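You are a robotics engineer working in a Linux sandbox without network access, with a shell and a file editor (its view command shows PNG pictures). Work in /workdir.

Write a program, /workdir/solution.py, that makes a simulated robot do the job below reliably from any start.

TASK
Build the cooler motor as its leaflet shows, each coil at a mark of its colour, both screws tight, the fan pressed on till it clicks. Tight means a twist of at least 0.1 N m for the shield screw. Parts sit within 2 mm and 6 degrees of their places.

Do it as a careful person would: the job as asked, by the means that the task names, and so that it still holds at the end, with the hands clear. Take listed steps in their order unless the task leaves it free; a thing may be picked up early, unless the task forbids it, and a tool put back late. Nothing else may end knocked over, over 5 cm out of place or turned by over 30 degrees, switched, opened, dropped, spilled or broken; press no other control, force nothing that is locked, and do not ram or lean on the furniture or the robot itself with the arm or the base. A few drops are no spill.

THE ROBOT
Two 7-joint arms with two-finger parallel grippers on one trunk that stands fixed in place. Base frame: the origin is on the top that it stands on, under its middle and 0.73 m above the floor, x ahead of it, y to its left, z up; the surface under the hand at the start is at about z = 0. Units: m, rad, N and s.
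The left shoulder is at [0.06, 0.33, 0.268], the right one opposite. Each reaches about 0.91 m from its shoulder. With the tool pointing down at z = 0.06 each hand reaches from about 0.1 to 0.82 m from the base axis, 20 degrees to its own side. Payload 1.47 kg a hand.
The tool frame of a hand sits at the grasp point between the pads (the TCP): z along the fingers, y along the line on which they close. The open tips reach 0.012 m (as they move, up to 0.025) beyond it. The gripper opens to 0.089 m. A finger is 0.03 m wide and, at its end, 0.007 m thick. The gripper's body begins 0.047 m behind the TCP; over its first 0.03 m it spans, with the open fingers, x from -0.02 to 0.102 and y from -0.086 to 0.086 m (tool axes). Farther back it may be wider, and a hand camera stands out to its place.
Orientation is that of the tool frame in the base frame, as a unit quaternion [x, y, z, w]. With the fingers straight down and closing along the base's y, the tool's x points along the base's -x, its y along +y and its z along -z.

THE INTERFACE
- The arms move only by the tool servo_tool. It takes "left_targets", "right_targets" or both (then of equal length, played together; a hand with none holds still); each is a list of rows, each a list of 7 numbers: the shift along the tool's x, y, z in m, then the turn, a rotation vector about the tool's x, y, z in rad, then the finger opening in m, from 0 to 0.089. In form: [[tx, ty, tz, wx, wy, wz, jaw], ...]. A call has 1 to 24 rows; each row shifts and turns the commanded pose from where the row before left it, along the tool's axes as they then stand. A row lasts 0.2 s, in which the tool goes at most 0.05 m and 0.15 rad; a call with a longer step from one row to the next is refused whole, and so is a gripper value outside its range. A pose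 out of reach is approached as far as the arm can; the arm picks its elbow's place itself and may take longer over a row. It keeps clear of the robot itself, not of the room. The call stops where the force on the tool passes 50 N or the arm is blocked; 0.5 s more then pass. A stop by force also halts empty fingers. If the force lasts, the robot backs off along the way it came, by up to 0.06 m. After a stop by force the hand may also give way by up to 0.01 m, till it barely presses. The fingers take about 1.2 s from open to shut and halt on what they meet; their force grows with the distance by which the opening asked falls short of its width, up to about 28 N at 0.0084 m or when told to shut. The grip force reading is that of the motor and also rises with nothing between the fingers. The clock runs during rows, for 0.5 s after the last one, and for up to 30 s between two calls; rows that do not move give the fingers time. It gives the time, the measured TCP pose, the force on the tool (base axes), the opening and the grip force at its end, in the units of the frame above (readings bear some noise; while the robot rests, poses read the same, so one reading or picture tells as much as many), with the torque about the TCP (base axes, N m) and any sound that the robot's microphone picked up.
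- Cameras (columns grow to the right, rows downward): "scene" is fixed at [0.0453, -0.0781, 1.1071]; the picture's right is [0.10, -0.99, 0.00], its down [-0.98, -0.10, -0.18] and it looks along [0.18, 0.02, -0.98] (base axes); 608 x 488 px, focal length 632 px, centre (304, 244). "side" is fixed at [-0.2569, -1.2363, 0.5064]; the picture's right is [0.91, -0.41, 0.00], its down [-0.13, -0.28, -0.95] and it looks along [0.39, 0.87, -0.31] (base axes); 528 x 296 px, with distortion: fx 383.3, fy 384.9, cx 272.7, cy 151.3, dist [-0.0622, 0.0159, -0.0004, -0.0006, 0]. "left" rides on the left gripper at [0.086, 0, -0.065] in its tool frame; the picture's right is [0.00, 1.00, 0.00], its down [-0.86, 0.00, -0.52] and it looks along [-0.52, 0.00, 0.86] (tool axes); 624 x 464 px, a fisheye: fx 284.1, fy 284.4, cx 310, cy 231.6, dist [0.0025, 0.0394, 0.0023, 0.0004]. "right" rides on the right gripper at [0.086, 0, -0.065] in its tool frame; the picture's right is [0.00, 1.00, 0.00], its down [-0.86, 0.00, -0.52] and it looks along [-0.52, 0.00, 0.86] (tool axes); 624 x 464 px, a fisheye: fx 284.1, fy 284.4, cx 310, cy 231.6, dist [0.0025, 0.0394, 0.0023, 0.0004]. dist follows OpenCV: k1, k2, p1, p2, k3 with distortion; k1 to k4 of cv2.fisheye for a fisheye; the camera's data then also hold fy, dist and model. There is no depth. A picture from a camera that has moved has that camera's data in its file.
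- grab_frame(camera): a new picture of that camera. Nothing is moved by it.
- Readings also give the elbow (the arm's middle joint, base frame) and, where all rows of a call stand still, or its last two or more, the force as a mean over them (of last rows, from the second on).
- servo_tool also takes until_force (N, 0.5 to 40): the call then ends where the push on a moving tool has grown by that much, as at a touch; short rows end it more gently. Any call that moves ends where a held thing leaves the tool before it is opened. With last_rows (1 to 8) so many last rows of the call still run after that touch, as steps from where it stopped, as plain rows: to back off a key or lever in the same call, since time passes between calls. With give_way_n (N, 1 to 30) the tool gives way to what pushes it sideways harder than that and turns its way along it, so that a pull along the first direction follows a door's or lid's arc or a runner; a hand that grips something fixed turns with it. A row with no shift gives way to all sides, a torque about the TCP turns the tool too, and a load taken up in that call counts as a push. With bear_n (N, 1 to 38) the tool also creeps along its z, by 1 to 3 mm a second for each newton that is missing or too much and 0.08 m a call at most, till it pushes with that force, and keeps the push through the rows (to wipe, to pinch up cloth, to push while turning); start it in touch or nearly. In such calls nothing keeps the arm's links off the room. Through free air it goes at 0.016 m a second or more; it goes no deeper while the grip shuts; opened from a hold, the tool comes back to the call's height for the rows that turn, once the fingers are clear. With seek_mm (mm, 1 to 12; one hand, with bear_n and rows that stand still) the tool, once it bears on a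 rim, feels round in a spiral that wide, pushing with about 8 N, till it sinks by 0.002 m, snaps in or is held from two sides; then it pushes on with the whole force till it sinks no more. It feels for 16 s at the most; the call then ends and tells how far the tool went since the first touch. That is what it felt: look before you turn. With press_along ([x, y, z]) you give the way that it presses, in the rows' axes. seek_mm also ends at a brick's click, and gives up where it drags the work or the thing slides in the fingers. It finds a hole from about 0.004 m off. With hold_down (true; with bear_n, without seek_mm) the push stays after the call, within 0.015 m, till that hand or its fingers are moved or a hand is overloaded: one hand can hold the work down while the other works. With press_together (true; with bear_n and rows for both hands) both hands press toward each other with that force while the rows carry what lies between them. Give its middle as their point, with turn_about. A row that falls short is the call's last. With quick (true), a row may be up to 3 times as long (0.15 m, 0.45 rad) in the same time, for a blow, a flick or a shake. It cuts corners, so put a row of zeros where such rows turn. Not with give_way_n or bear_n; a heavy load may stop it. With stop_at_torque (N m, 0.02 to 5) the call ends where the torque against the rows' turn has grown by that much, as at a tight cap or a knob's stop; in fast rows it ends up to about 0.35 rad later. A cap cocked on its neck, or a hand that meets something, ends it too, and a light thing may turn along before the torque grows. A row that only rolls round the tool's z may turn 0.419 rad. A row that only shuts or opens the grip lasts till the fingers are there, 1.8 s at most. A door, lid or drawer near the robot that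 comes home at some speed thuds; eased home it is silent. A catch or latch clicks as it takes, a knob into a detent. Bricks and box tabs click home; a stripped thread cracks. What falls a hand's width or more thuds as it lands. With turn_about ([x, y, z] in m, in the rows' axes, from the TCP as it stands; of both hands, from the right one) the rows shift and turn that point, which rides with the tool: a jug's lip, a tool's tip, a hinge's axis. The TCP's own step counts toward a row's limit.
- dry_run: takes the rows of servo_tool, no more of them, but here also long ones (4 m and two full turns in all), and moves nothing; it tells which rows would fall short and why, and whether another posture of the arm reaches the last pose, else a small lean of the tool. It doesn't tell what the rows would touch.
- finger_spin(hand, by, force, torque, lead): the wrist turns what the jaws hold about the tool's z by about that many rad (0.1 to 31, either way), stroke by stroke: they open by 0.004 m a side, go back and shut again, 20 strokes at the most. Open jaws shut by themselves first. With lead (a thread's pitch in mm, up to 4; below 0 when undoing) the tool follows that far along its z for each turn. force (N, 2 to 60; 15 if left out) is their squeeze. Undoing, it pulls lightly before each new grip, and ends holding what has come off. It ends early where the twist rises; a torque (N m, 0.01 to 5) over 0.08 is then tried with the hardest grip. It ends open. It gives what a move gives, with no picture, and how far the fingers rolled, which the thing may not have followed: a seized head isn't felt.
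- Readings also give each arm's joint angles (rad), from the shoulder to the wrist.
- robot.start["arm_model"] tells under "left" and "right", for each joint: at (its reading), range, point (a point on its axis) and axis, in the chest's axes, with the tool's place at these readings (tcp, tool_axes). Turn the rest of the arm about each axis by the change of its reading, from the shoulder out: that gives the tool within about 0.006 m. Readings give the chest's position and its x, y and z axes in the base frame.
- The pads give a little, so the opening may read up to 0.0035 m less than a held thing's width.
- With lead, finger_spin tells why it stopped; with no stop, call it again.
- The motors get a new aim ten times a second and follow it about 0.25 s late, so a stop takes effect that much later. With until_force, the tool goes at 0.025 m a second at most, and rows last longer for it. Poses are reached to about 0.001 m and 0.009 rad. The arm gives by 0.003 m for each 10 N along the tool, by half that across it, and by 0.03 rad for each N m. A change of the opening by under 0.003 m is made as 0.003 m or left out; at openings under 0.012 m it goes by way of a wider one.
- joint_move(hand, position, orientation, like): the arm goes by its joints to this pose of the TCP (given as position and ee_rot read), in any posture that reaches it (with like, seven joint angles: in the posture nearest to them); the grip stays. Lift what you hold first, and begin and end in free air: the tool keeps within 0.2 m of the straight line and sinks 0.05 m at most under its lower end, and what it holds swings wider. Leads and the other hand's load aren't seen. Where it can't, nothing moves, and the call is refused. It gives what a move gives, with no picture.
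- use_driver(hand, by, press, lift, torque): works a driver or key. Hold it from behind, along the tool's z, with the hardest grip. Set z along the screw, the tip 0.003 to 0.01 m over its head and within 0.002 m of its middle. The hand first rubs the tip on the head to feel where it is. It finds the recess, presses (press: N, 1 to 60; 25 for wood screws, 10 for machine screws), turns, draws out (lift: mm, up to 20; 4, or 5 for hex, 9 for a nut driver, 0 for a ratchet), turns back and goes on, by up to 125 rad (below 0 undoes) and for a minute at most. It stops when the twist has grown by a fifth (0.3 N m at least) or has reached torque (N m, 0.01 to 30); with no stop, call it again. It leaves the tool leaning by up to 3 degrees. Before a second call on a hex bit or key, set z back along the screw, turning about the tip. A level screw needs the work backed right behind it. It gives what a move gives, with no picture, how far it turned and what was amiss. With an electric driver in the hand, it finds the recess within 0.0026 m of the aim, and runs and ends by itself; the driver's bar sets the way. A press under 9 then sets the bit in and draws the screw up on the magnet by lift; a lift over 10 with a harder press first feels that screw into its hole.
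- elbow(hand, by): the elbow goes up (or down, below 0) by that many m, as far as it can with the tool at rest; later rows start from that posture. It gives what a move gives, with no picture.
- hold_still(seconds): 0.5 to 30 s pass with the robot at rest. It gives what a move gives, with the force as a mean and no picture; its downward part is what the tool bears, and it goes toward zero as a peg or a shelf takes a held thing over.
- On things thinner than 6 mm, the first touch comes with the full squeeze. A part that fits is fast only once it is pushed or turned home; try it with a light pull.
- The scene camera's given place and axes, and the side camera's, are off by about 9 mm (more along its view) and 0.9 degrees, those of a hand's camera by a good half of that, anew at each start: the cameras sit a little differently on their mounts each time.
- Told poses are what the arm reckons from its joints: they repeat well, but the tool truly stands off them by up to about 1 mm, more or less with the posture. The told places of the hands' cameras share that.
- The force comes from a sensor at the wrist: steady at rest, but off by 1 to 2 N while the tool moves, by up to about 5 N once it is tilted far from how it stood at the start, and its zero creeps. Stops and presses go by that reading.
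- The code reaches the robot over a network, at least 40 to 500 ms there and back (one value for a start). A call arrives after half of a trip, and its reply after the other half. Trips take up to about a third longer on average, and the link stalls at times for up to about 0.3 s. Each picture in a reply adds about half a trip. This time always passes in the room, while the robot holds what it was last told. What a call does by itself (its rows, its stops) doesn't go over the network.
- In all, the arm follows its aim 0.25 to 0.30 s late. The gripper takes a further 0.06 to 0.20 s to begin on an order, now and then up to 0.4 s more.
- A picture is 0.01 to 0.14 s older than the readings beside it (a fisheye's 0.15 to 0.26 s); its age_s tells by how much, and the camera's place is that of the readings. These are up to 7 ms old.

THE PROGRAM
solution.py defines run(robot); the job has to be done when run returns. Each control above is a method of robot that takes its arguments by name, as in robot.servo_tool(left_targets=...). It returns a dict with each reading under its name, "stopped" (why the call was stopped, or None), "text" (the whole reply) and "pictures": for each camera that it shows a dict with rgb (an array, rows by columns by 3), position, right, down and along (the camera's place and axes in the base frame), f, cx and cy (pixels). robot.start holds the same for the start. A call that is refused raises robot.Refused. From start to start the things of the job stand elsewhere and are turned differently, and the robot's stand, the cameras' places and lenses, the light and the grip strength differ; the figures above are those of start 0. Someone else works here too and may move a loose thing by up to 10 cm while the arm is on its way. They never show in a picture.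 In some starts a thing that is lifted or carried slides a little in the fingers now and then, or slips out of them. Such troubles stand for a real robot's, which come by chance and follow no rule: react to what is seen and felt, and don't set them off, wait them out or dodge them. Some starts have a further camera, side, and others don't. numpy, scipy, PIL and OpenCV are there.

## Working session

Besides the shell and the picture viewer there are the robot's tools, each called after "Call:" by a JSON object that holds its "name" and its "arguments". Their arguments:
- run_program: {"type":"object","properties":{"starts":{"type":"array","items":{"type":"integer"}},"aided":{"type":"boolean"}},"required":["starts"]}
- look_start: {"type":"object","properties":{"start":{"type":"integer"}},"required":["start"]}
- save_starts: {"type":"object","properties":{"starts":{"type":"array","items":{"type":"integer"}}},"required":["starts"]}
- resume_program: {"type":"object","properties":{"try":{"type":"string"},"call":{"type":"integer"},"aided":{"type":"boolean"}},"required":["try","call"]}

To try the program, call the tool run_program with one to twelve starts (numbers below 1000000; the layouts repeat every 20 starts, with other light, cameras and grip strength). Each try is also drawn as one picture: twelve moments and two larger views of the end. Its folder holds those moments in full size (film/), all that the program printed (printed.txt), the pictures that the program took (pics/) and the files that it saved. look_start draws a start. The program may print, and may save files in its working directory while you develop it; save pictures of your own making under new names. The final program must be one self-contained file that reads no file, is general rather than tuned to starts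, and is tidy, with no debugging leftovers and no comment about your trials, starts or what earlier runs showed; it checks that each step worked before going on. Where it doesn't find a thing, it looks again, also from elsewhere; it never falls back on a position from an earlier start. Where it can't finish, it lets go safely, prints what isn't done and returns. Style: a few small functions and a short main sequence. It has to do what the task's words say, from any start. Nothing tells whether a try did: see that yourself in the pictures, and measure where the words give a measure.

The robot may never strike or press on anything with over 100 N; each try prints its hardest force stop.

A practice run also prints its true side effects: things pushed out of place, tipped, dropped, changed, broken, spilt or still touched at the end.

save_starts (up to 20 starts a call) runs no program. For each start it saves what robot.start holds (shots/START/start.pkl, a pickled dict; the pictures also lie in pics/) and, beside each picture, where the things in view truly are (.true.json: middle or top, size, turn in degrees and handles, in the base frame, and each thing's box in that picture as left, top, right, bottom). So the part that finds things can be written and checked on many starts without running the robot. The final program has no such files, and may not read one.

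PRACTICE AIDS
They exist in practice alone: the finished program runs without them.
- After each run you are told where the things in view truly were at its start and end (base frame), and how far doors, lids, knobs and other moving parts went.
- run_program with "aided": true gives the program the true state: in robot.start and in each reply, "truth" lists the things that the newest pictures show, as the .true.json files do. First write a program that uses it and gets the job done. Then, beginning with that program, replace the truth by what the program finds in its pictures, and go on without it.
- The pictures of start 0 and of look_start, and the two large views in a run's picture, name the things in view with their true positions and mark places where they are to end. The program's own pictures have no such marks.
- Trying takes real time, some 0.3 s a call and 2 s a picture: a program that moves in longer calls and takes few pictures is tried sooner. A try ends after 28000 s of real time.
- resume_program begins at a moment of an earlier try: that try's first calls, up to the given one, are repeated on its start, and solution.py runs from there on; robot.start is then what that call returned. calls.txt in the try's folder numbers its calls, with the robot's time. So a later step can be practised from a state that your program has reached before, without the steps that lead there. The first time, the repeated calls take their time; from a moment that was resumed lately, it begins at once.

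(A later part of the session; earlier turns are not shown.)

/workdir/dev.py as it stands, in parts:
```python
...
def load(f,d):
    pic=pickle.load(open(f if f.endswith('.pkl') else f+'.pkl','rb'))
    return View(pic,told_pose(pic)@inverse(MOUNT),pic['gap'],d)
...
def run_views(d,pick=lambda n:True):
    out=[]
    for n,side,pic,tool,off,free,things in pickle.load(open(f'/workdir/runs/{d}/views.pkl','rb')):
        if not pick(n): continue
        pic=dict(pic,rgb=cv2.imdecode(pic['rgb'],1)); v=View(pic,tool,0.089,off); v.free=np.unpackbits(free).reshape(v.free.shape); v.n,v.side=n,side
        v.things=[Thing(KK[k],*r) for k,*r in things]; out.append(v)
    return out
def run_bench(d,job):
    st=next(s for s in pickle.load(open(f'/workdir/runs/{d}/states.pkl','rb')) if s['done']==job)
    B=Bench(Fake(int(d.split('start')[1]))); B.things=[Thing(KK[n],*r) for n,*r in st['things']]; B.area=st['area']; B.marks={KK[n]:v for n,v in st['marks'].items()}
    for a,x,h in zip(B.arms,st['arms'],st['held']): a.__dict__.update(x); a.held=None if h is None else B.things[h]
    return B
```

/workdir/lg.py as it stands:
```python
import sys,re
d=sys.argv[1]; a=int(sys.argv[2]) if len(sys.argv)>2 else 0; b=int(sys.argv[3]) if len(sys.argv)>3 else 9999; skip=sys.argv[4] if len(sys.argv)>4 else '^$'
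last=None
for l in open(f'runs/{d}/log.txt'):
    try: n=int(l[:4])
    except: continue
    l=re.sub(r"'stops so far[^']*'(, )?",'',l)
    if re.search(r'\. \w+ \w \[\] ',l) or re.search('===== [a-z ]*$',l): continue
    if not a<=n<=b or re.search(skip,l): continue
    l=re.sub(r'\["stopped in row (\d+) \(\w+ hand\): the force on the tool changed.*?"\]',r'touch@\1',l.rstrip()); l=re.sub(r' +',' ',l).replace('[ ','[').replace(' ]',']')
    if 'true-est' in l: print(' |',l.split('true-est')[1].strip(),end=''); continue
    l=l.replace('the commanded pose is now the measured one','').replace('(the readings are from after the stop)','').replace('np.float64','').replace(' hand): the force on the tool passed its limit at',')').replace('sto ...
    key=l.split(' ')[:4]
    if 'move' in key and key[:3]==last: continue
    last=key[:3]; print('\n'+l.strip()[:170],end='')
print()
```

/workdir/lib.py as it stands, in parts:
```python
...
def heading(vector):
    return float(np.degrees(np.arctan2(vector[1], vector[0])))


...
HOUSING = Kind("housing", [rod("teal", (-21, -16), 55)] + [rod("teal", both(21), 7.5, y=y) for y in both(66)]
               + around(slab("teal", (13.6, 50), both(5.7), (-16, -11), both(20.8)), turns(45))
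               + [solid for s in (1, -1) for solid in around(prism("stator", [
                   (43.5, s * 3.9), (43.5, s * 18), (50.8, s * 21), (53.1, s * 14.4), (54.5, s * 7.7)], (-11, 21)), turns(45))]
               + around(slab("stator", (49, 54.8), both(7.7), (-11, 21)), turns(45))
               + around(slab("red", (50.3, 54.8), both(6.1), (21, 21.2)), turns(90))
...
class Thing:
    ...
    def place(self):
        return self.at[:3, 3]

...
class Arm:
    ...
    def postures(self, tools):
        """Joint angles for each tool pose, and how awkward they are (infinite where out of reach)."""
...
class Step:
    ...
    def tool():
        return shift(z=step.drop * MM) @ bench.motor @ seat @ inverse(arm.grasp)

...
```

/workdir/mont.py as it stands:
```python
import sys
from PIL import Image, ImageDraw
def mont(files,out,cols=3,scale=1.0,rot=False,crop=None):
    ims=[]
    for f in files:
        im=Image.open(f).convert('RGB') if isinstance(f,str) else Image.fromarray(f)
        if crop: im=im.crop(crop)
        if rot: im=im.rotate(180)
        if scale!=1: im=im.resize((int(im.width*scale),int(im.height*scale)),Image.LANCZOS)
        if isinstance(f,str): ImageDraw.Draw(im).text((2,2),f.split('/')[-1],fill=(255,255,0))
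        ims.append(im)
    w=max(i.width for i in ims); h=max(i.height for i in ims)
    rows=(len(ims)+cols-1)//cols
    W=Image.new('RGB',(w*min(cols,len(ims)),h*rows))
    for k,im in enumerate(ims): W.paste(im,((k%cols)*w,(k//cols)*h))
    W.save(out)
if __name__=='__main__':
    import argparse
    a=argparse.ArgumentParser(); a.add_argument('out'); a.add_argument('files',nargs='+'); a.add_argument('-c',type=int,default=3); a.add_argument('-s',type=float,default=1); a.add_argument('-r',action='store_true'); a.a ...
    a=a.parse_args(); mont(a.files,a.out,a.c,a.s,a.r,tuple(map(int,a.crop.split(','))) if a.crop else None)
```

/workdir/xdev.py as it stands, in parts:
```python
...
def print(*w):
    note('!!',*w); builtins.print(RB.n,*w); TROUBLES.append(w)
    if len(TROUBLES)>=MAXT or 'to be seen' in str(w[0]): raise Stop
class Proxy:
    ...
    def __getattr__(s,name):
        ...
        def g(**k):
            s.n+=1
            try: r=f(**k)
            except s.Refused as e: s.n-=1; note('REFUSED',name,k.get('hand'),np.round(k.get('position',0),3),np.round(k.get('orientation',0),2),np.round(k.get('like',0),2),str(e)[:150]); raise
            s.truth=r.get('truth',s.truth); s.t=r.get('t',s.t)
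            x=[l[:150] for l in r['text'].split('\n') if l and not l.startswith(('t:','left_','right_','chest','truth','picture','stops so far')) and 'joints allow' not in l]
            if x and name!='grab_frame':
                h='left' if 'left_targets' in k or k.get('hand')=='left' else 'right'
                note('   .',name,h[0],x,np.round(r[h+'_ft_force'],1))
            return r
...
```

View /workdir/v/a.jpg

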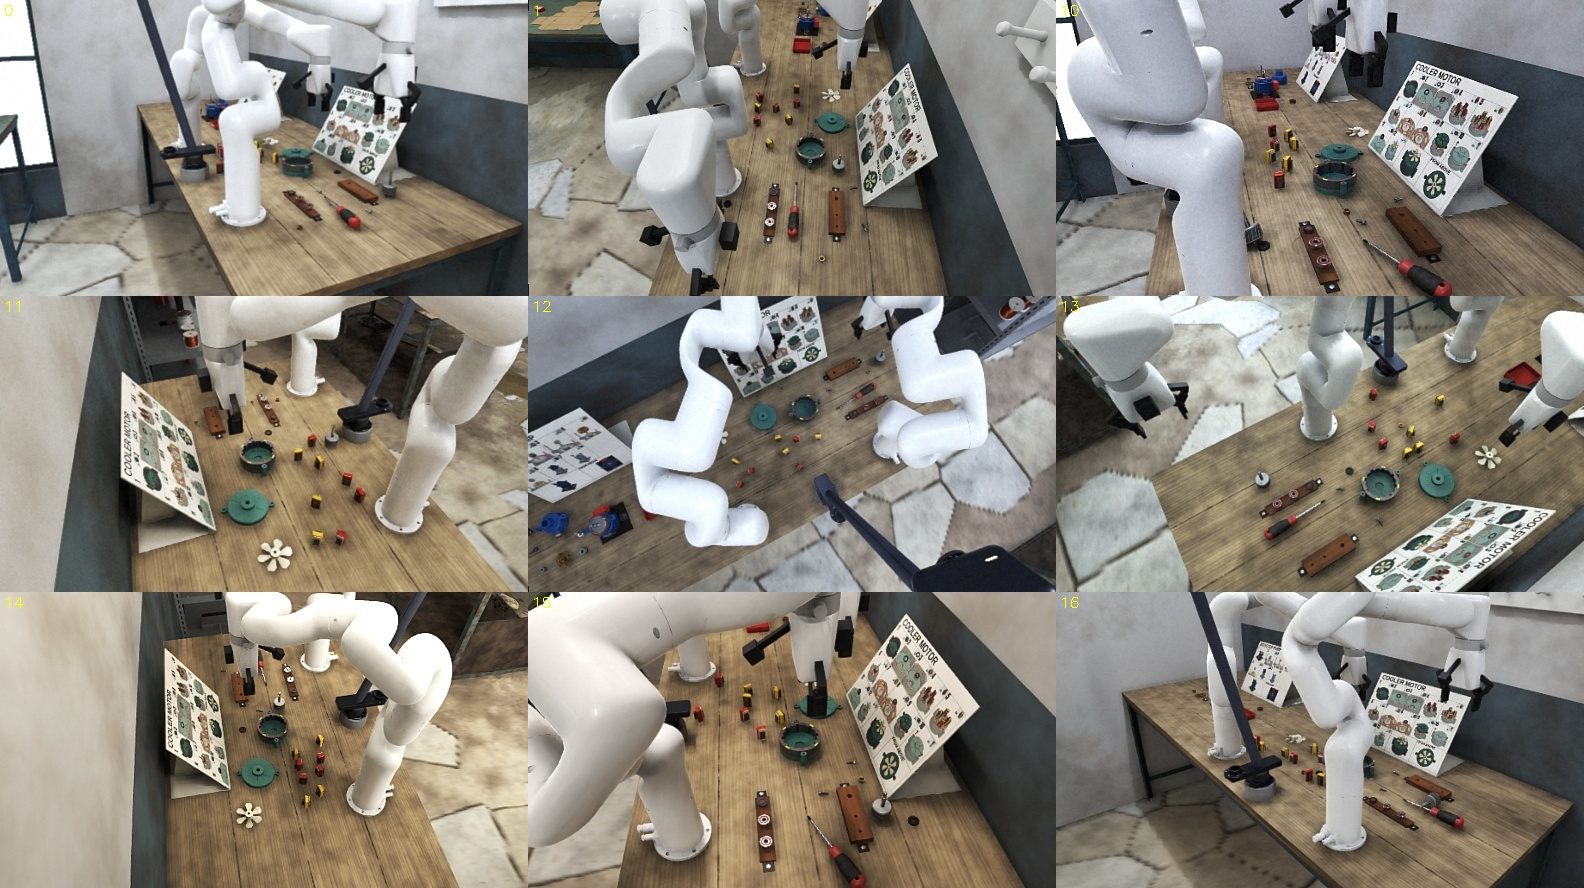

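```bash
cd /workdir; python lg.py 034_start46 100 112 | cut -c1-200; echo ---50; tail -32 runs/034_start50/log.txt | cut -c1-260 | grep -v "true-est" | cut -c1-250
```

```text
101 track housing [0.79 0.79] [0. -0.2 0.3 -0. 0. 0.1] 0.0 1
101 held bearing [-0.1 -0.2 0.8 -0. 0. 0.2] | [1.4 -0.2 0.8] yaw -26.0 30 tilt 0
104 track housing [0.74 0.74] [0.1 0.1 -0. -0. 0. 0.] 0.0 1
104 held bearing [-0. 0.2 0.4 -0.1 0. -0.4] | [0.9 0.1 0.6] yaw -26.0 31 tilt 0
108 . servo_tool r ['row 10 (right) 50 N ; the commanded pose is now the m'] [-0.1 0.4 1.1]
108 left 0.2 [-0.7 -0.8]
---50
 546 !! the right arm finds no way; trying again
 546 REFUSED joint_move right [0.357 0.018 0.155] [ 0.69  0.68 -0.19  0.19] [ 1.01  0.4  -0.    1.73 -0.27  1.49 -0.46] it found no way there; nothing moved
 546 REFUSED joint_move right [0.258 0.249 0.253] [ 0.74  0.56  0.19 -0.32] [ 1.2   0.12  0.    2.07  0.93  0.4  -0.85] it found no way there; nothing moved
 546 REFUSED joint_move right [0.229 0.162 0.253] [ 0.74  0.56  0.19 -0.32] [ 1.21 -0.17 -0.01  2.39  0.99  0.38 -0.92] it found no way there; nothing moved
 546 REFUSED joint_move right [0.199 0.075 0.333] [ 0.74  0.56  0.19 -0.32] [ 1.13 -0.61 -0.    2.56  0.67  0.62 -0.6 ] it found no way there; nothing moved
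 546 REFUSED joint_move right [0.298 0.365 0.333] [ 0.74  0.56  0.19 -0.32] [ 1.17  0.45  0.01  1.43  0.57  0.65 -0.46] it found no way there; nothing moved
 547 REFUSED joint_move right [0.357 0.018 0.155] [ 0.69  0.68 -0.19  0.19] [ 1.01  0.4  -0.    1.73 -0.27  1.49 -0.46] it found no way there; nothing moved
 547 REFUSED joint_move right [0.248 0.258 0.249] [ 0.75  0.55  0.19 -0.32] [ 1.23  0.14  0.01  2.06  0.94  0.38 -0.84] it found no way there; nothing moved
 547 REFUSED joint_move right [0.22  0.169 0.253] [ 0.75  0.55  0.19 -0.32] [ 1.24 -0.15 -0.01  2.38  1.    0.36 -0.9 ] it found no way there; nothing moved
 547 REFUSED joint_move right [0.191 0.081 0.333] [ 0.75  0.55  0.19 -0.32] [ 1.15 -0.6  -0.    2.56  0.66  0.6  -0.57] it found no way there; nothing moved
 547 REFUSED joint_move right [0.285 0.375 0.333] [ 0.75  0.55  0.19 -0.32] [ 1.19  0.47  0.01  1.41  0.56  0.64 -0.43] it found no way there; nothing moved
 547 REFUSED joint_move right [ 0.329 -0.144  0.227] [ 0.69  0.68 -0.19  0.19] [ 0.85 -0.15 -0.    2.22 -0.34  1.51 -0.6 ] it found no way there; nothing moved
 547 REFUSED joint_move right [0.263 0.174 0.268] [ 0.73  0.58  0.24 -0.26] [ 1.19 -0.12 -0.    2.33  0.74  0.32 -0.8 ] it found no way there; nothing moved
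 547 REFUSED joint_move right [0.232 0.099 0.268] [ 0.73  0.58  0.24 -0.26] [ 1.18 -0.41 -0.01  2.6   0.71  0.34 -0.77] it found no way there; nothing moved
 547 REFUSED joint_move right [0.202 0.023 0.334] [ 0.73  0.58  0.24 -0.26] [ 1.08 -0.83 -0.    2.69  0.46  0.66 -0.54] it found no way there; nothing moved
 547 REFUSED joint_move right [0.304 0.275 0.334] [ 0.73  0.58  0.24 -0.26] [ 1.14  0.15  0.    1.84  0.49  0.51 -0.55] it found no way there; nothing moved
 549 REFUSED joint_move right [0.357 0.018 0.155] [ 0.69  0.68 -0.19  0.19] [ 1.01  0.4  -0.    1.73 -0.27  1.49 -0.46] it found no way there; nothing moved
 549 REFUSED joint_move right [0.248 0.258 0.25 ] [ 0.75  0.55  0.19 -0.32] [ 1.23  0.14  0.01  2.06  0.94  0.38 -0.84] it found no way there; nothing moved
 549 REFUSED joint_move right [0.22  0.169 0.253] [ 0.75  0.55  0.19 -0.32] [ 1.24 -0.15 -0.01  2.38  1.    0.36 -0.9 ] it found no way there; nothing moved
 549 REFUSED joint_move right [0.192 0.081 0.333] [ 0.75  0.55  0.19 -0.32] [ 1.15 -0.6  -0.    2.56  0.66  0.6  -0.57] it found no way there; nothing moved
 549 REFUSED joint_move right [0.286 0.375 0.333] [ 0.75  0.55  0.19 -0.32] [ 1.19  0.47  0.01  1.41  0.56  0.64 -0.43] it found no way there; nothing moved
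 549 REFUSED joint_move right [ 0.329 -0.144  0.227] [ 0.69  0.68 -0.19  0.19] [ 0.85 -0.15 -0.    2.22 -0.34  1.51 -0.6 ] it found no way there; nothing moved
 549 REFUSED joint_move right [0.263 0.174 0.269] [ 0.73  0.58  0.24 -0.26] [ 1.18 -0.12 -0.    2.33  0.74  0.32 -0.8 ] it found no way there; nothing moved
 549 REFUSED joint_move right [0.233 0.099 0.269] [ 0.73  0.58  0.24 -0.26] [ 1.18 -0.41 -0.01  2.6   0.71  0.34 -0.77] it found no way there; nothing moved
 549 REFUSED joint_move right [0.202 0.023 0.334] [ 0.73  0.58  0.24 -0.26] [ 1.08 -0.83 -0.    2.69  0.46  0.65 -0.54] it found no way there; nothing moved
 549 REFUSED joint_move right [0.304 0.275 0.334] [ 0.73  0.58  0.24 -0.26] [ 1.14  0.15  0.    1.84  0.49  0.51 -0.55] it found no way there; nothing moved
 549 !! the right arm finds no way; trying again
 549 REFUSED joint_move right [0.357 0.018 0.155] [ 0.69  0.68 -0.19  0.19] [ 1.01  0.4  -0.    1.73 -0.27  1.49 -0.46] it found no way there; nothing moved
 549 REFUSED joint_move right [0.248 0.258 0.25 ] [ 0.75  0.55  0.19 -0.32] [ 1.23  0.14  0.01  2.06  0.94  0.38 -0.84] it found no way there; nothing moved
 549 REFUSED joint_move right [0.22  0.169 0.253] [ 0.75  0.55  0.19 -0.32] [ 1.24 -0.15 -0.01  2.38  1.    0.36 -0.9 ] it found no way there; nothing moved
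 549 REFUSED joint_move right [0.192 0.081 0.333] [ 0.75  0.55  0.19 -0.32] [ 1.15 -0.6  -0.    2.56  0.66  0.6  -0.57] it found no way there; nothing moved
 549 REFUSED joint_move right [0.286 0.375 0.333] [ 0.75  0.55  0.19 -0.32] [ 1.19  0.47  0.01  1.41  0.56  0.64 -0.43] it found no way there; nothing moved
```

```bash
cd /workdir; echo ---58; python lg.py 034_start58 420 470 'true-est' | cut -c1-250 | head -30; echo ---48;  python lg.py 034_start48 180 235 'true-est' | cut -c1-250 | head -30
```

```text
---58

420 . joint_move l ['head pan, tilt: [-0.026, 1.108]'] [-0.1 -0.2 -0.2]
421 . joint_move r ['head pan, tilt: [-0.026, 1.108]'] [0.3 0.1 -0.3]
422 confirm spacer 0.43 [-1.6 0.4 0. 0. -0. 2.7]
423 . servo_tool r ['head pan, tilt: [-0.026, 1.108]'] [0.2 0. -0.5]
424 . servo_tool r ['head pan, tilt: [-0.026, 1.108]'] [0. 0.4 -0.4]
425 confirm spacer 0.31 [0.1 -0. -0. 0. -0. -6.5]
426 . servo_tool r ['head pan, tilt: [-0.026, 1.108]'] [-0.2 0.2 -0.3]
427 . servo_tool r ['head pan, tilt: [-0.026, 1.108]'] [0. 0.3 -0.4]
428 . servo_tool r ['head pan, tilt: [-0.026, 1.108]'] [-0.1 0.2 -0.4]
428 gap 15.6 16.0
429 . servo_tool r ["right hand out of reach, approached as far as the arm can: row 1 (row 1: the arm would meet the robot's body; short by 0.02 m and 0.0 rad)", 'head pa
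430 . servo_tool r ["right hand out of reach, approached as far as the arm can: row 1 (row 1: the arm would meet the robot's body; short by 0.017 m and 0.0 rad)", 'head p
431 . servo_tool r ["right hand out of reach, approached as far as the arm can: row 1 (row 1: the arm would meet the robot's body; short by 0.017 m and 0.0 rad)", 'head p
432 . servo_tool r ['head pan, tilt: [-0.026, 1.108]'] [0. 0.1 -0.5]
433 . servo_tool r ["right hand out of reach, approached as far as the arm can: row 1 (row 1: the arm would meet the robot's body; short by 0.019 m and 0.0 rad)", 'head p
434 . servo_tool r ['head pan, tilt: [-0.026, 1.108]'] [-0.2 0.2 -0.2]
434 !! the right arm finds no way; trying again
435 . servo_tool r ["right hand out of reach, approached as far as the arm can: row 1 (row 1: the arm would meet the robot's body; short by 0.017 m and 0.0 rad)", 'head p
436 . servo_tool r ["right hand out of reach, approached as far as the arm can: row 1 (row 1: the arm would meet the robot's body; short by 0.017 m and 0.0 rad)", 'head p
437 . servo_tool r ["right hand out of reach, approached as far as the arm can: row 1 (row 1: the arm would meet the robot's body; short by 0.017 m and 0.0 rad)", 'head p
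438 . servo_tool r ['head pan, tilt: [-0.026, 1.108]'] [0.1 0.2 -0.4]
439 . servo_tool r ["right hand out of reach, approached as far as the arm can: row 1 (row 1: the arm would meet the robot's body; short by 0.019 m and 0.0 rad)", 'head p
440 . servo_tool r ['head pan, tilt: [-0.026, 1.108]'] [0. 0.1 -0.5]
440 !! the right arm finds no way; trying again
441 . servo_tool r ["right hand out of reach, approached as far as the arm can: row 1 (row 1: the arm would meet the robot's body; short by 0.017 m and 0.0 rad)", 'head p
442 . servo_tool r ["right hand out of reach, approached as far as the arm can: row 1 (row 1: the arm would meet the robot's body; short by 0.017 m and 0.0 rad)", 'head p
443 . servo_tool r ["right hand out of reach, approached as far as the arm can: row 1 (row 1: the arm would meet the robot's body; short by 0.017 m and 0.0 rad)", 'head p
444 . servo_tool r ['head pan, tilt: [-0.026, 1.108]'] [-0.2 0.4 -0.4]
445 . servo_tool r ["right hand out of reach, approached as far as the arm can: row 1 (row 1: the arm would meet the robot's body; short by 0.019 m and 0.0 rad)", 'head p
---48

180 . servo_tool l ['head pan, tilt: [0.058, 1.148]'] [0.1 -0.4 -0.5]
181 . servo_tool l ['head pan, tilt: [0.058, 1.148]'] [-0.2 -0.2 -0.5]
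182 . servo_tool l ['head pan, tilt: [0.058, 1.148]'] [0.1 -0.8 -0.5]
182 left -2.5 [-0.2 -0.]
183 . servo_tool l ['head pan, tilt: [0.058, 1.148]'] [0. -0.1 0.2]
184 . servo_tool l ['head pan, tilt: [0.058, 1.148]'] [-0.1 -0.2 0.3]
185 . servo_tool l ['head pan, tilt: [0.058, 1.148]'] [-0.1 -0.2 0.3]
186 . servo_tool l ['head pan, tilt: [0.058, 1.148]'] [-0.2 -0.4 0.3]
187 . servo_tool l ['head pan, tilt: [0.058, 1.148]'] [-0.3 -0.3 0.2]
188 . servo_tool l ['head pan, tilt: [0.058, 1.148]', "row 12 (left hand): the force on the tool changed by as much as was asked; the commanded pose now lies on the row's
188 proud -0.3
189 . servo_tool l ['head pan, tilt: [0.058, 1.148]'] [-0.3 0. 0.]
189 ===== job 5 t 497.5 real 1181 cpu 152
190 . servo_tool l ['head pan, tilt: [0.058, 1.148]'] [0.1 -0.1 -0.2]
190 move red coil inf None
191 . servo_tool l ['head pan, tilt: [0.058, 1.148]'] [-0.3 -0.3 -0.1]
192 . servo_tool l ['head pan, tilt: [0.058, 1.148]'] [-0.2 -0.2 0.1]
193 . joint_move l ['head pan, tilt: [0.058, 1.148]'] [-0.6 -0.5 -0.1]
194 confirm red coil 0.64 [-0.8 -0.1 0. -0. 0. -2.4]
195 . servo_tool l ["left hand out of reach, approached as far as the arm can: row 1 (row 1: the arm would meet the robot's body; short by 0.013 m and 0.035 rad)", 'head 
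196 . servo_tool l ["left hand out of reach, approached as far as the arm can: row 1 (row 1: the arm would meet the robot's body; short by 0.013 m and 0.035 rad)", 'head 
196 !! the left hand was held up; trying again
196 move red coil inf None
197 . joint_move l ['head pan, tilt: [0.058, 1.148]'] [-0.5 -0.3 0.2]
198 confirm red coil 0.61 [-0.2 0.1 -0. 0. -0. -1.]
199 . servo_tool l ["left hand out of reach, approached as far as the arm can: row 1 (row 1: the arm would meet the robot's body; short by 0.015 m and 0.017 rad)", 'head 
200 . servo_tool l ["left hand out of reach, approached as far as the arm can: row 1 (row 1: the arm would meet the robot's body; short by 0.015 m and 0.017 rad)", 'head 
200 !! the left hand was held up; trying again
200 move red coil inf None
```

```bash
cd /workdir; for s in 40 41 42 45 46 47 48 50 53 56 57 58; do echo -n "$s:$(grep -c 'head pan' runs/034_start$s/log.txt) "; done; echo; python - <<'E'
import pickle
for n in range(40):
    s=pickle.load(open(f'/workdir/shots/{n}/start.pkl','rb'))
    print(n,[k for k in s if 'head' in k],list(s['pictures']),s['chest position'],end=' | ')
    if n%3==2: print()
import cv2,numpy as np
ims=[cv2.imread(f) for f in ['runs/034_start48/film/'+sorted(__import__('os').listdir('runs/034_start48/film'))[-1],'runs/034_start58/film/'+sorted(__import__('os').listdir('runs/034_start58/film'))[-1],'runs/034_start50/film/'+sorted(__import__('os').listdir('runs/034_start50/film'))[-1]]]
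cv2.imwrite('v/a.jpg',np.hstack(ims))
E
```

```text
40:0 41:0 42:0 45:0 46:0 47:0 48:223 50:0 53:0 56:0 57:0 58:414 
0 [] ['scene', 'right', 'left', 'side'] [0.0, 0.0002, 0.2681] | 1 [] ['scene', 'right', 'left', 'side'] [0.0, 0.0002, 0.2679] | 2 [] ['scene', 'right', 'left', 'side'] [0.0, -0.0001, 0.2679] | 
3 [] ['scene', 'right', 'left', 'side'] [0.0001, -0.0, 0.2681] | 4 [] ['scene', 'right', 'left', 'side'] [0.0, 0.0001, 0.268] | 5 [] ['scene', 'right', 'left', 'side'] [0.0, -0.0, 0.268] | 
6 [] ['scene', 'right', 'left', 'side'] [-0.0001, -0.0002, 0.2681] | 7 [] ['scene', 'right', 'left', 'side'] [0.0, 0.0002, 0.268] | 8 [] ['scene', 'right', 'left', 'side'] [-0.0, -0.0, 0.268] | 
9 [] ['scene', 'right', 'left', 'side'] [0.0002, -0.0, 0.2678] | 10 [] ['scene', 'right', 'left', 'side'] [-0.0002, 0.0001, 0.268] | 11 [] ['scene', 'right', 'left', 'side'] [-0.0, 0.0001, 0.268] | 
12 [] ['scene', 'right', 'left', 'side'] [0.0001, -0.0001, 0.2681] | 13 [] ['scene', 'right', 'left', 'side'] [-0.0001, 0.0, 0.268] | 14 [] ['scene', 'right', 'left', 'side'] [-0.0, 0.0002, 0.2681] | 
15 [] ['scene', 'right', 'left', 'side'] [-0.0001, -0.0, 0.268] | 16 [] ['scene', 'right', 'left', 'side'] [-0.0002, 0.0, 0.268] | 17 [] ['scene', 'right', 'left', 'side'] [-0.0001, -0.0001, 0.2681] | 
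18 [] ['scene', 'right', 'left', 'side'] [0.0, 0.0001, 0.268] | 19 [] ['scene', 'right', 'left', 'side'] [-0.0001, -0.0002, 0.2681] | 20 [] ['scene', 'right', 'left', 'side'] [0.0001, 0.0, 0.2681] | 
21 [] ['scene', 'right', 'left', 'side'] [-0.0001, 0.0002, 0.2681] | 22 [] ['scene', 'right', 'left', 'side'] [-0.0002, -0.0002, 0.2679] | 23 [] ['scene', 'right', 'left', 'side'] [-0.0001, 0.0001, 0.2678] | 
24 [] ['scene', 'right', 'left', 'side'] [0.0001, 0.0, 0.268] | 25 [] ['scene', 'right', 'left', 'side'] [-0.0001, 0.0, 0.2681] | 26 [] ['scene', 'right', 'left', 'side'] [0.0002, 0.0001, 0.2679] | 
27 [] ['scene', 'right', 'left', 'side'] [-0.0, -0.0, 0.2679] | 28 [] ['scene', 'right', 'left', 'side'] [-0.0001, -0.0, 0.2681] | 29 [] ['scene', 'right', 'left', 'side'] [-0.0002, 0.0002, 0.268] | 
30 [] ['scene', 'right', 'left', 'side'] [0.0, -0.0, 0.268] | 31 [] ['scene', 'right', 'left', 'side'] [-0.0002, 0.0002, 0.268] | 32 [] ['scene', 'right', 'left', 'side'] [0.0002, 0.0, 0.268] | 
33 [] ['scene', 'right', 'left', 'side'] [0.0, 0.0001, 0.268] | 34 [] ['scene', 'right', 'left', 'side'] [-0.0001, -0.0002, 0.2682] | 35 [] ['scene', 'right', 'left', 'side'] [-0.0, -0.0001, 0.2679] | 
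36 [] ['scene', 'right', 'left', 'side'] [-0.0, 0.0, 0.2681] | 37 [] ['scene', 'right', 'left', 'side'] [-0.0, 0.0001, 0.2679] | 38 [] ['scene', 'right', 'left', 'side'] [-0.0, -0.0, 0.268] | 
39 ['head pan, tilt'] ['scene', 'right', 'left', 'side'] [-0.0001, 0.0001, 0.2679] | 
```

View /workdir/v/a.jpg

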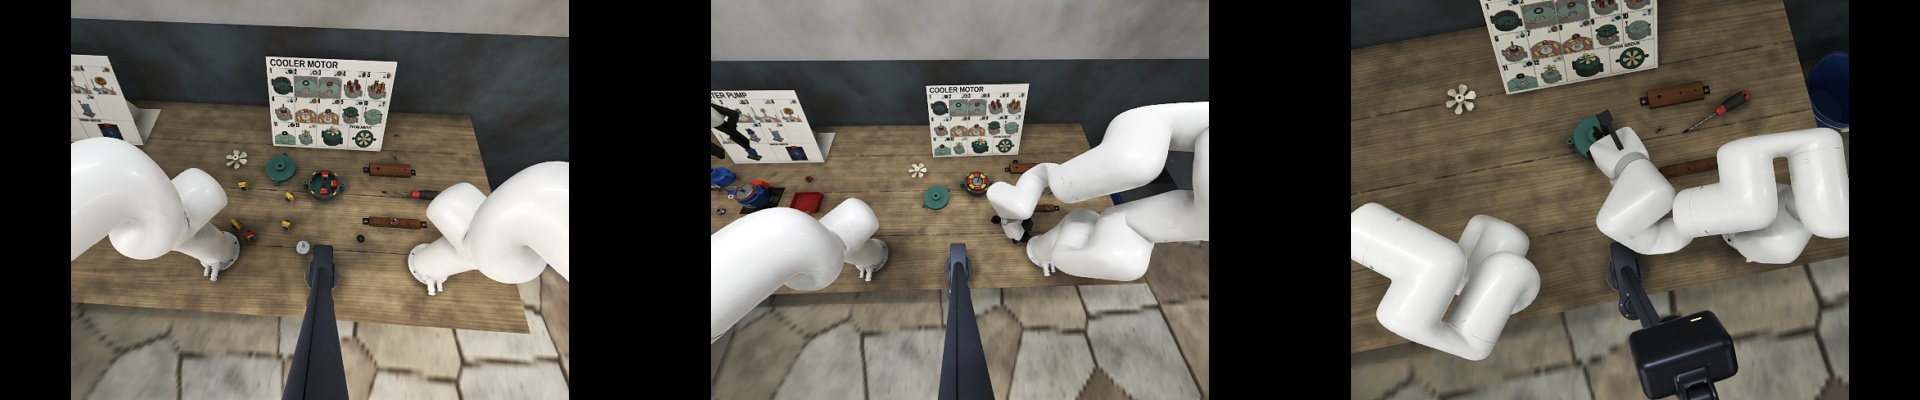

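```bash
cd /workdir; sed -i "s/'picture','stops so far'/'picture','stops so far','head pan'/" xdev.py; grep -v "\['head pan, tilt: [^']*'\]" runs/034_start48/log.txt | awk '$1>=189' | sed "s/, 'head pan[^']*'//; s/left hand out of reach, approached as far as the arm can: //" | cut -c1-170 | grep -v "true-est" | uniq -f1 | head -70; cat > t73.py <<'E'
from dev import *
vs=run_views('034_start48',lambda n: 189<=n)
for v in vs: print(v.n,v.side,v.tool[:3,3].round(3),'x',v.tool[:3,0].round(2),'z',v.tool[:3,2].round(2))
for t in vs[0].things: print(t.kind.name,t.place.round(3),round(heading(t.at[:3,0])),t.fitted,end='; ')
E
python t73.py | cut -c1-1200 | head -30
```

```text
 189 ===== red coil
 189 ===== job 5 t 497.5 real 1181 cpu 152
 190 move red coil inf None
 190 move red coil 8.3 ('left', 3.5)
 190 move red coil 0.7 ('left', 0.0)
 190 move red coil 0.8 ('left', 0.0)
 190 move red coil 0.9 ('left', 0.0)
 190 move red coil 0.8 ('left', 0.0)
 190 move red coil 0.9 ('left', 0.0)
 190 move red coil 0.8 ('left', 0.0)
 190 move red coil 8.3 ('left', 3.5)
 194 confirm red coil 0.64 [-0.8 -0.1  0.  -0.   0.  -2.4]
 195    . servo_tool l ["row 1 (row 1: the arm would meet the robot's body; short by 0.013 m and 0.035 rad)"] [-0.6 -0.9  0.1]
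 196    . servo_tool l ["row 1 (row 1: the arm would meet the robot's body; short by 0.013 m and 0.035 rad)"] [-0.3 -0.7  0.4]
 196 !! the left hand was held up; trying again
 196 move red coil inf None
 196 move red coil 9.4 ('left', 3.5)
 196 move red coil 0.7 ('left', 0.0)
 196 move red coil 0.8 ('left', 0.0)
 196 move red coil 0.9 ('left', 0.0)
 196 move red coil 0.8 ('left', 0.0)
 196 move red coil 0.9 ('left', 0.0)
 196 move red coil 0.8 ('left', 0.0)
 196 move red coil 9.4 ('left', 3.5)
 198 confirm red coil 0.61 [-0.2  0.1 -0.   0.  -0.  -1. ]
 199    . servo_tool l ["row 1 (row 1: the arm would meet the robot's body; short by 0.015 m and 0.017 rad)"] [-0.3 -0.5  0.3]
 200    . servo_tool l ["row 1 (row 1: the arm would meet the robot's body; short by 0.015 m and 0.017 rad)"] [-0.4 -0.6  0. ]
 200 !! the left hand was held up; trying again
 200 move red coil inf None
 200 move red coil 3.8 ('left', 1.8)
 200 move red coil 0.7 ('left', 0.0)
 200 move red coil 0.8 ('left', 0.0)
 200 move red coil 0.9 ('left', 0.0)
 200 move red coil 0.8 ('left', 0.0)
 200 move red coil 0.9 ('left', 0.0)
 200 move red coil 0.8 ('left', 0.0)
 200 move red coil 3.8 ('left', 1.8)
 202 confirm red coil 0.69 [-1.5  0.6  0.   0.  -0.   0.5]
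 205 confirm red coil 0.67 [-0.3 -0.1 -0.  -0.   0.  -0.7]
 208 gap 26.8 26.000000000000004
 212 held red coil [-0.2  0.1  0.2 -0.6 -0.  -0.9]
 215    . servo_tool l ['head pan, tilt: [0.058, 1.148]', "stopped in row 12 (left hand): the force on the tool changed by as much as was asked; the commanded pose now li
 217 move red coil 0.8 ('left', 0.0)
 220 confirm red coil 0.61 [-0.5 -0.8 -0.   0.   0.  -1.4]
 223 confirm red coil 0.65 [ 0.4  0.3 -0.   0.  -0.   0.2]
 226 gap 16.4 16.8
 229 track housing [0.79 0.79] [ 0.4  0.6  0.1 -0.  -0.  -0.1] 0.0 1
 229 held red coil [-0.  -0.2 -0.8 -0.4 -0.   0.9]
 232 track housing [0.74 0.74] [ 0.1 -0.2 -0.4  0.   0.  -0. ] 0.0 1
 232 held red coil [-0.   0.   0.6 -0.3  0.  -0.4]
 236    . servo_tool l ['head pan, tilt: [0.058, 1.148]', "stopped in row 9 (left hand): the force on the tool changed by as much as was asked; the commanded pose now lie
 236 left -0.1 [ 0.3 -0.5]
 242    . servo_tool l ['head pan, tilt: [0.058, 1.148]', "stopped in row 14 (left hand): the force on the tool changed by as much as was asked; the commanded pose now li
 242 proud -0.3
 243 ===== red coil
 243 ===== job 6 t 637.3 real 1415 cpu 185
 244 move red coil inf None
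 244 move red coil 10.2 ('left', 3.5)
 244 move red coil 0.7 ('left', 0.0)
 244 move red coil 0.8 ('left', 0.0)
 244 move red coil 0.9 ('left', 0.0)
 244 move red coil 0.8 ('left', 0.0)
 244 move red coil 0.9 ('left', 0.0)
 244 move red coil 0.8 ('left', 0.0)
 244 move red coil 10.2 ('left', 3.5)
 247 confirm red coil 0.6 [ 0.5  0.8 -0.  -0.  -0.   0.9]
 248    . servo_tool l ["row 1 (row 1: the arm would meet the robot's body; short by 0.013 m and 0.017 rad)"] [ 0.1 -0.3  0.4]
 249    . servo_tool l ["row 1 (row 1: the arm would meet the robot's body; short by 0.013 m and 0.017 rad)"] [ 0.1 -0.9  0.2]
 249 !! the left hand was held up; trying again
 249 move red coil inf None
194 left [0.109 0.21  0.148] x [0.61 0.36 0.71] z [ 0.61  0.36 -0.71]
198 left [0.107 0.211 0.148] x [0.62 0.34 0.71] z [ 0.62  0.33 -0.71]
202 left [0.015 0.227 0.148] x [-0.75 -0.39 -0.54] z [ 0.48  0.25 -0.84]
205 left [-0.007  0.218  0.089] x [-0.74 -0.39 -0.54] z [ 0.48  0.25 -0.84]
212 left [ 0.411 -0.034  0.158] x [-0.72 -0.42 -0.55] z [ 0.47  0.27 -0.84]
220 left [ 0.346 -0.073  0.145] x [0.87 0.5  0.  ] z [ 0.  0. -1.]
223 left [ 0.42  -0.031  0.085] x [0.88 0.48 0.  ] z [ 0.  0. -1.]
229 left [0.305 0.098 0.178] x [ 0. -1.  0.] z [-0. -0. -1.]
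232 left [0.339 0.012 0.119] x [ 0.01 -1.    0.01] z [ 0.01 -0.01 -1.  ]
247 left [0.135 0.226 0.148] x [-0.63 -0.33  0.71] z [-0.63 -0.32 -0.71]
251 left [0.135 0.227 0.147] x [-0.62 -0.33  0.71] z [-0.62 -0.33 -0.71]
256 left [0.107 0.211 0.148] x [0.62 0.35 0.71] z [ 0.62  0.35 -0.71]
262 left [0.135 0.227 0.147] x [-0.63 -0.33  0.71] z [-0.62 -0.33 -0.71]
267 left [0.108 0.211 0.148] x [0.62 0.35 0.71] z [ 0.62  0.35 -0.71]
273 left [0.134 0.226 0.148] x [-0.63 -0.33  0.71] z [-0.63 -0.33 -0.71]
278 left [0.108 0.211 0.148] x [0.62 0.34 0.71] z [ 0.62  0.34 -0.71]
283 left [0.135 0.226 0.148] x [-0.62 -0.33  0.71] z [-0.63 -0.33 -0.71]
leaflet [0.581 0.01  0.132] 0 False; housing [0.305 0.011 0.021] 0 True; shield [0.377 0.176 0.013] 83 False; block [ 0.395 -0.23   0.008] 0 False; driver [ 0.299 -0.299  0.013] -93 False; fan [0.411 0.349 0.01 ] 13 False; red coil [ 0.305 -0.024  0.03 ] -90 True; red coil [0.112 0.235 0.02 ] 31 False; red coil [0.27  0.011 0.03 ] -180 True; red coil [0.003 0.221 0.02 ] 117 False; yellow coil [0.255 0.126 0.02 ] -33 False; yellow coil [0.154 0.124 0.02 ] -12 False; yellow coil [0.148 0.291 0.02 ] 138 False; yellow coil [0.289 0.295 0.02 ] 14 False; rotor [0.081 0.064 0.042] -27 False; rail [ 0.192 -0.236  0.004] 0 False; bearing [0.305 0.011 0.011] 60 True; bearing [ 0.191 -0.227  0.018] 13 False; washer [0.305 0.011 0.006] -45 True; spacer [ 0.243 -0.371  0.005] 17 False; slinger [ 0.13  -0.12   0.003] 11 False; screw [ 0.565 -0.267  0.005] -81 False; screw [ 0.455 -0.257  0.005] 36 False; 
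```

```bash
cd /workdir; cat x_probe.py | head -50 | cut -c1-220; python - <<'E'
import pickle
for f in ['dry_all.pkl','dry_pts.pkl','dry_pts2.pkl','dry_pts3.pkl']:
    d=pickle.load(open('/workdir/'+f,'rb')); print(f,type(d),len(d),str(d[0])[:500])
E
```

```text
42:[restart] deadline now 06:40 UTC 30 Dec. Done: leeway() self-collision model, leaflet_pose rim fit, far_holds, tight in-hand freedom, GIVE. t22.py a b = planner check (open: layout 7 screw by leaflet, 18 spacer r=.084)

import time,pickle
def run(robot):
    B=Bench(robot); L,R=B.arms; out=[]
    def go(A,tool):
        q,c=A.postures([tool]); return np.isfinite(c[0]) and A.jump(tool,q[0])
    def dry(A,tools,tag):
        way=[A.aim]+tools; rows=[[*map(float,step_between(np.eye(4),inverse(a)@b)),0.033] for a,b in zip(way,way[1:])]
        out.append((tag,A.side,tools,robot.dry_run(**{A.side+'_targets':rows})['text']))
    def tool(base,a,r,dl,lean,z=0.001):
        t=tool_down((0,0,0),a+dl+(180 if lean>0 else 0),lean); tip=carried(t,(-0.015*np.sign(lean),0,0.025))
        return shift(*(base+r*np.array([np.cos(np.radians(a)),np.sin(np.radians(a)),0])+(0,0,z)-tip))@t
    A=R; go(L,tool_down((0.32,0.52,0.42),30)); R.grip(0.033); base=R.base
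    for a in (55,-30,-70):
        for lean in (-24,-35):
            for dl in (-40,-20,-8,0,8,20,40):
                if not go(A,tool(base,a,0.24,dl,lean,0.12)): continue
                dry(A,[tool(base,a,0.22,dl,lean),tool(base,a,0.05,dl,lean)],(True,a,dl,lean,0))
                if dl in (0,20): print(a,lean,dl,[r for r in (.16,.13,.11,.09) if go(A,tool(base,a,r,dl,lean,0.12))],go(A,tool(base,a,0.24,dl,lean,0.12)))
    pickle.dump(out,open('dry.pkl','wb'))
dry_all.pkl <class 'list'> 274 ('B', True, array([[ 9.63287341e-01,  1.73648178e-01, -2.04753045e-01,
         5.94986884e-02],
       [ 1.69853548e-01, -9.84807753e-01, -3.61034862e-02,
         9.66530292e-02],
       [-2.07911691e-01,  1.22464680e-16, -9.78147601e-01,
         1.47572365e-01],
       [ 0.00000000e+00,  0.00000000e+00,  0.00000000e+00,
         1.00000000e+00]]), np.float64(-1.0))
dry_pts.pkl <class 'list'> 144 ('arm', 'right', array([[ 1.00000000e+00,  0.00000000e+00,  0.00000000e+00,
         1.36916524e-01],
       [ 0.00000000e+00, -1.00000000e+00, -1.22464680e-16,
         1.65251983e-01],
       [ 0.00000000e+00,  1.22464680e-16, -1.00000000e+00,
         6.00000000e-02],
       [ 0.00000000e+00,  0.00000000e+00,  0.00000000e+00,
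         1.00000000e+00]]), array([ 1.41656473e+00,  3.50819874e-01,  1.23655154e-05,  2.11379926e+00,
       -6.58607362e-05,  6.77057994e-01,  1.41674731e+00]), array(
dry_pts2.pkl <class 'list'> 228 ((True, 55, -45, -12, 0), 'right', array([[ 9.63287341e-01,  1.73648178e-01, -2.04753045e-01,
         1.34411676e-01],
       [ 1.69853548e-01, -9.84807753e-01, -3.61034862e-02,
        -2.11849018e-01],
       [-2.07911691e-01,  1.22464680e-16, -9.78147601e-01,
         2.85723654e-02],
       [ 0.00000000e+00,  0.00000000e+00,  0.00000000e+00,
         1.00000000e+00]]), array([ 8.36220705e-01, -8.63264072e-01,  1.62145660e-03,  3.07905000e+00,
        1.66494796e-01,  8.93604685e-01,  5.4698
dry_pts3.pkl <class 'list'> 42 ((True, 55, -40, -24, 0), 'right', array([[ 8.82417151e-01,  2.58819045e-01, -3.92877428e-01,
         1.21973392e-01],
       [ 2.36442963e-01, -9.65925826e-01, -1.05271190e-01,
        -2.37331532e-01],
       [-4.06736643e-01,  1.22464680e-16, -9.13545458e-01,
         2.99396861e-02],
       [ 0.00000000e+00,  0.00000000e+00,  0.00000000e+00,
         1.00000000e+00]]), array([ 6.88938253e-01, -5.65562055e-01,  8.07718760e-06,  3.07905000e+00,
        2.12278519e-01,  9.27177478e-01,  2.6549
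```

```bash
cd /workdir; ls runs | grep -E "^02[345]"; python - <<'E'
import pickle,glob,collections,re
c=collections.Counter()
for f in glob.glob('/workdir/runs/02[345]*/dry*.pkl'):
    for r in pickle.load(open(f,'rb')):
        t=[x for x in r if isinstance(x,str) and len(x)>20]
        if t: c[re.sub(r'[-\d.]+','N',t[-1])]+=1
for k,v in c.most_common(14): print(v,repr(k[:420]))
E
tail -3 runs/025_start*/calls.txt; cat runs/025_start*/printed.txt | head -8 | cut -c1-200
```

```text
023_start0
024_start0
025_start0
171 "right hand would fall short: row N (row N: the arm would meet the robot's body; short by N m and N rad; no clear posture reaches the last pose from here)"
109 'right hand would fall short: row N (row N: the arm would meet the other arm; short by N m and N rad; no clear posture reaches the last pose from here)'
32 'every row is in reach'
29 "left hand would fall short: row N (row N: the arm would meet the robot's body; short by N m and N rad; no clear posture reaches the last pose from here)"
24 "right hand would fall short: row N (row N: the arm would meet the robot's body; short by N m and N rad; no clear posture reaches the last pose from here; it does with the tool turned by [N, N, N] rad about the base axes)"
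20 'right hand would fall short: row N (row N: joint N at its end (N is at the shoulder); short by N m and N rad; no clear posture reaches the last pose from here)'
18 "right hand would fall short: row N, N, N (row N: the arm would meet the robot's body; short by N m and N rad; no clear posture reaches the last pose from here)"
14 'left hand would fall short: row N (row N: the arm would meet the other arm; short by N m and N rad; no clear posture reaches the last pose from here)'
12 "right hand would fall short: row N, N (row N: the arm would meet the robot's body; short by N m and N rad; no clear posture reaches the last pose from here)"
6 'right hand would fall short: row N, N, N (row N: joint N, N at its end (N is at the shoulder); short by N m and N rad; no clear posture reaches the last pose from here)'
6 'left hand would fall short: row N (row N: joint N at its end (N is at the shoulder); short by N m and N rad; no clear posture reaches the last pose from here)'
5 "right hand would fall short: row N, N, N, N, N (row N: the arm would meet the robot's body; short by N m and N rad; no clear posture reaches the last pose from here)"
5 "right hand would fall short: row N, N, N, N (row N: the arm would meet the robot's body; short by N m and N rad; no clear posture reaches the last pose from here)"
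5 "right hand would fall short: row N, N, N, N (row N: the arm would meet the robot's body; short by N m and N rad; no clear posture reaches the last pose from here; it does with the tool turned by [N, N, N] rad about the base axes)"
343 378.9 s joint_move
344 379.3 s dry_run
345 379.6 s dry_run
```

```bash
cd /workdir; grep -n "===== job" runs/034_start50/log.txt | tail -2; awk '$1>=505 && $1<=540' runs/034_start50/log.txt | grep -v "true-est" | cut -c1-210 | head -30; cat > t73.py <<'E'
from dev import *
vs=run_views('034_start50',lambda n: 510<=n)
for v in vs: print(v.n,v.side,v.tool[:3,3].round(3),'x',v.tool[:3,0].round(2),'z',v.tool[:3,2].round(2))
for t in vs[0].things:
    if not t.fitted or t.kind is HOUSING: print(t.kind.name,t.place.round(3),round(heading(t.at[:3,0])),t.fitted,end='; ')
B=run_bench('034_start50',15); A=B.arms[1]; print(A.limits)
for v in vs: print(A.postures([v.tool]))
E
python t73.py | cut -c1-700 | head -40; sed -n 515,540p runs/034_start50/calls.txt | tr '\n' ';'
```

```text
368: 503 ===== job 14 t 1082.7 real 2357 cpu 259
387: 532 ===== job 15 t 1142.8 real 2470 cpu 273
 507 confirm shield 0.87 [ 0.1 -1.3  0.   0.  -0.   0.3]
 510 confirm shield 0.87 [ 0.4  0.5 -0.  -0.  -0.  -0. ]
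 513 gap 38.1 38.0
 516 track housing [0.47 0.47] [-0.7 -0.2 -0.2 -0.   0.   0.2] 0.0 1
 516 held shield [ 0.4  0.4  1.  -0.3 -0.2  1.1]
 519 track housing [0.51 0.51] [ 1.2 -0.3 -0.3 -0.   0.   0.2] 0.0 1
 519 held shield [ 0.1  0.1  0.2  0.2 -0.1 -0.1]
 523 left -1.6 [0.4 0.1]
 529    . servo_tool r ["stopped in row 13 (right hand): the force on the tool changed by as much as was asked; the commanded pose now lies on the row's line, as far along as "] [0.8 0.  0.6]
 529 proud 0.1
 532 track closed motor [0.86 0.86] [ 0.3 -0.  -0.8  0.  -0.  -0.6] 0.0 1
 532 ===== screw
 532 ===== job 15 t 1142.8 real 2470 cpu 273
 532 move screw 4.3 ('right', 2.5)
 536 confirm screw 0.5 [ 0.  -1.5  0.  -0.   0.  -9. ]
 539 confirm screw 0.55 [0.5 0.5 0.  0.  0.  0. ]
510 right [0.426 0.182 0.069] x [-0.54  0.84  0.  ] z [-0. -0. -1.]
516 right [ 0.289 -0.045  0.165] x [ 0.78  0.63 -0.  ] z [ 0.   -0.01 -1.  ]
519 right [0.356 0.008 0.149] x [ 0.77  0.64 -0.  ] z [-0.  0. -1.]
532 right [0.358 0.009 0.141] x [0.77 0.64 0.  ] z [ 0.  0. -1.]
536 right [ 0.474 -0.108  0.148] x [0.57 0.3  0.77] z [ 0.68  0.34 -0.64]
539 right [ 0.461 -0.114  0.06 ] x [0.61 0.2  0.77] z [ 0.73  0.24 -0.64]
leaflet [0.632 0.012 0.132] 1 False; housing [0.356 0.009 0.021] -1 True; shield [0.426 0.182 0.013] 83 False; block [ 0.446 -0.23   0.007] 0 False; driver [ 0.378 -0.325  0.013] -72 False; fan [0.543 0.343 0.01 ] 41 False; rail [ 0.242 -0.235  0.004] 0 False; slinger [ 0.143 -0.188  0.003] 13 False; screw [ 0.478 -0.106  0.005] -153 False; screw [ 0.358 -0.166  0.005] -63 False; [[-3.0543  3.0543]
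 [-2.0246  2.0595]
 [-3.0543  3.0543]
 [-0.0524  3.1591]
 [-3.0543  3.0543]
 [-1.6581  3.1067]
 [-3.0543  3.0543]]
(array([[ 0.9488,  0.7123, -0.    ,  1.4888,  0.0023,  0.9426, -1.1956]]), array([0.0605]))
(array([[ 0.8961, -0.2612,  0.    ,  2.5048, -0.0045,  0.9021,  0.2234]]), array([0.0125]))
(array([[0.8509, 0.0328, 0.    , 2.2433, 0.0049, 0.865 , 0.1522]]), array([0.0091]))
(array([[ 0.8505,  0.0492,  0.    ,  2.2495, -0.0029,  0.8397,  0.1575]]), array([0.0088]))
(array([[ 0.4741,  0.0474,  0.0543,  2.8255,  0.0845, -0.6035, -0.0387]]), array([0.2809]))
(array([[ 0.5491,  0.4608,  0.1296,  2.765 ,  0.3695, -0.9706, -0.0267]]), array([0.2596]))
515 1107.9 s joint_move;516 1108.0 s grab_frame;517 1112.0 s servo_tool;518 1113.2 s servo_tool;519 1113.3 s grab_frame;520 1118.3 s servo_tool;521 1119.2 s servo_tool;522 1124.7 s servo_tool;523 1129.7 s servo_tool;524 1130.9 s servo_tool;525 1132.1 s servo_tool;526 1132.9 s servo_tool;527 1134.2 s servo_tool;528 1136.8 s servo_tool;529 1140.1 s servo_tool;530 1141.3 s servo_tool;531 1142.8 s servo_tool;532 1142.9 s grab_frame;533 1146.7 s servo_tool;534 1147.6 s servo_tool;535 1150.2 s joint_move;536 1150.2 s grab_frame;537 1151.7 s servo_tool;538 1155.9 s servo_tool;539 1155.9 s grab_frame;540 1157.9 s servo_tool;
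```

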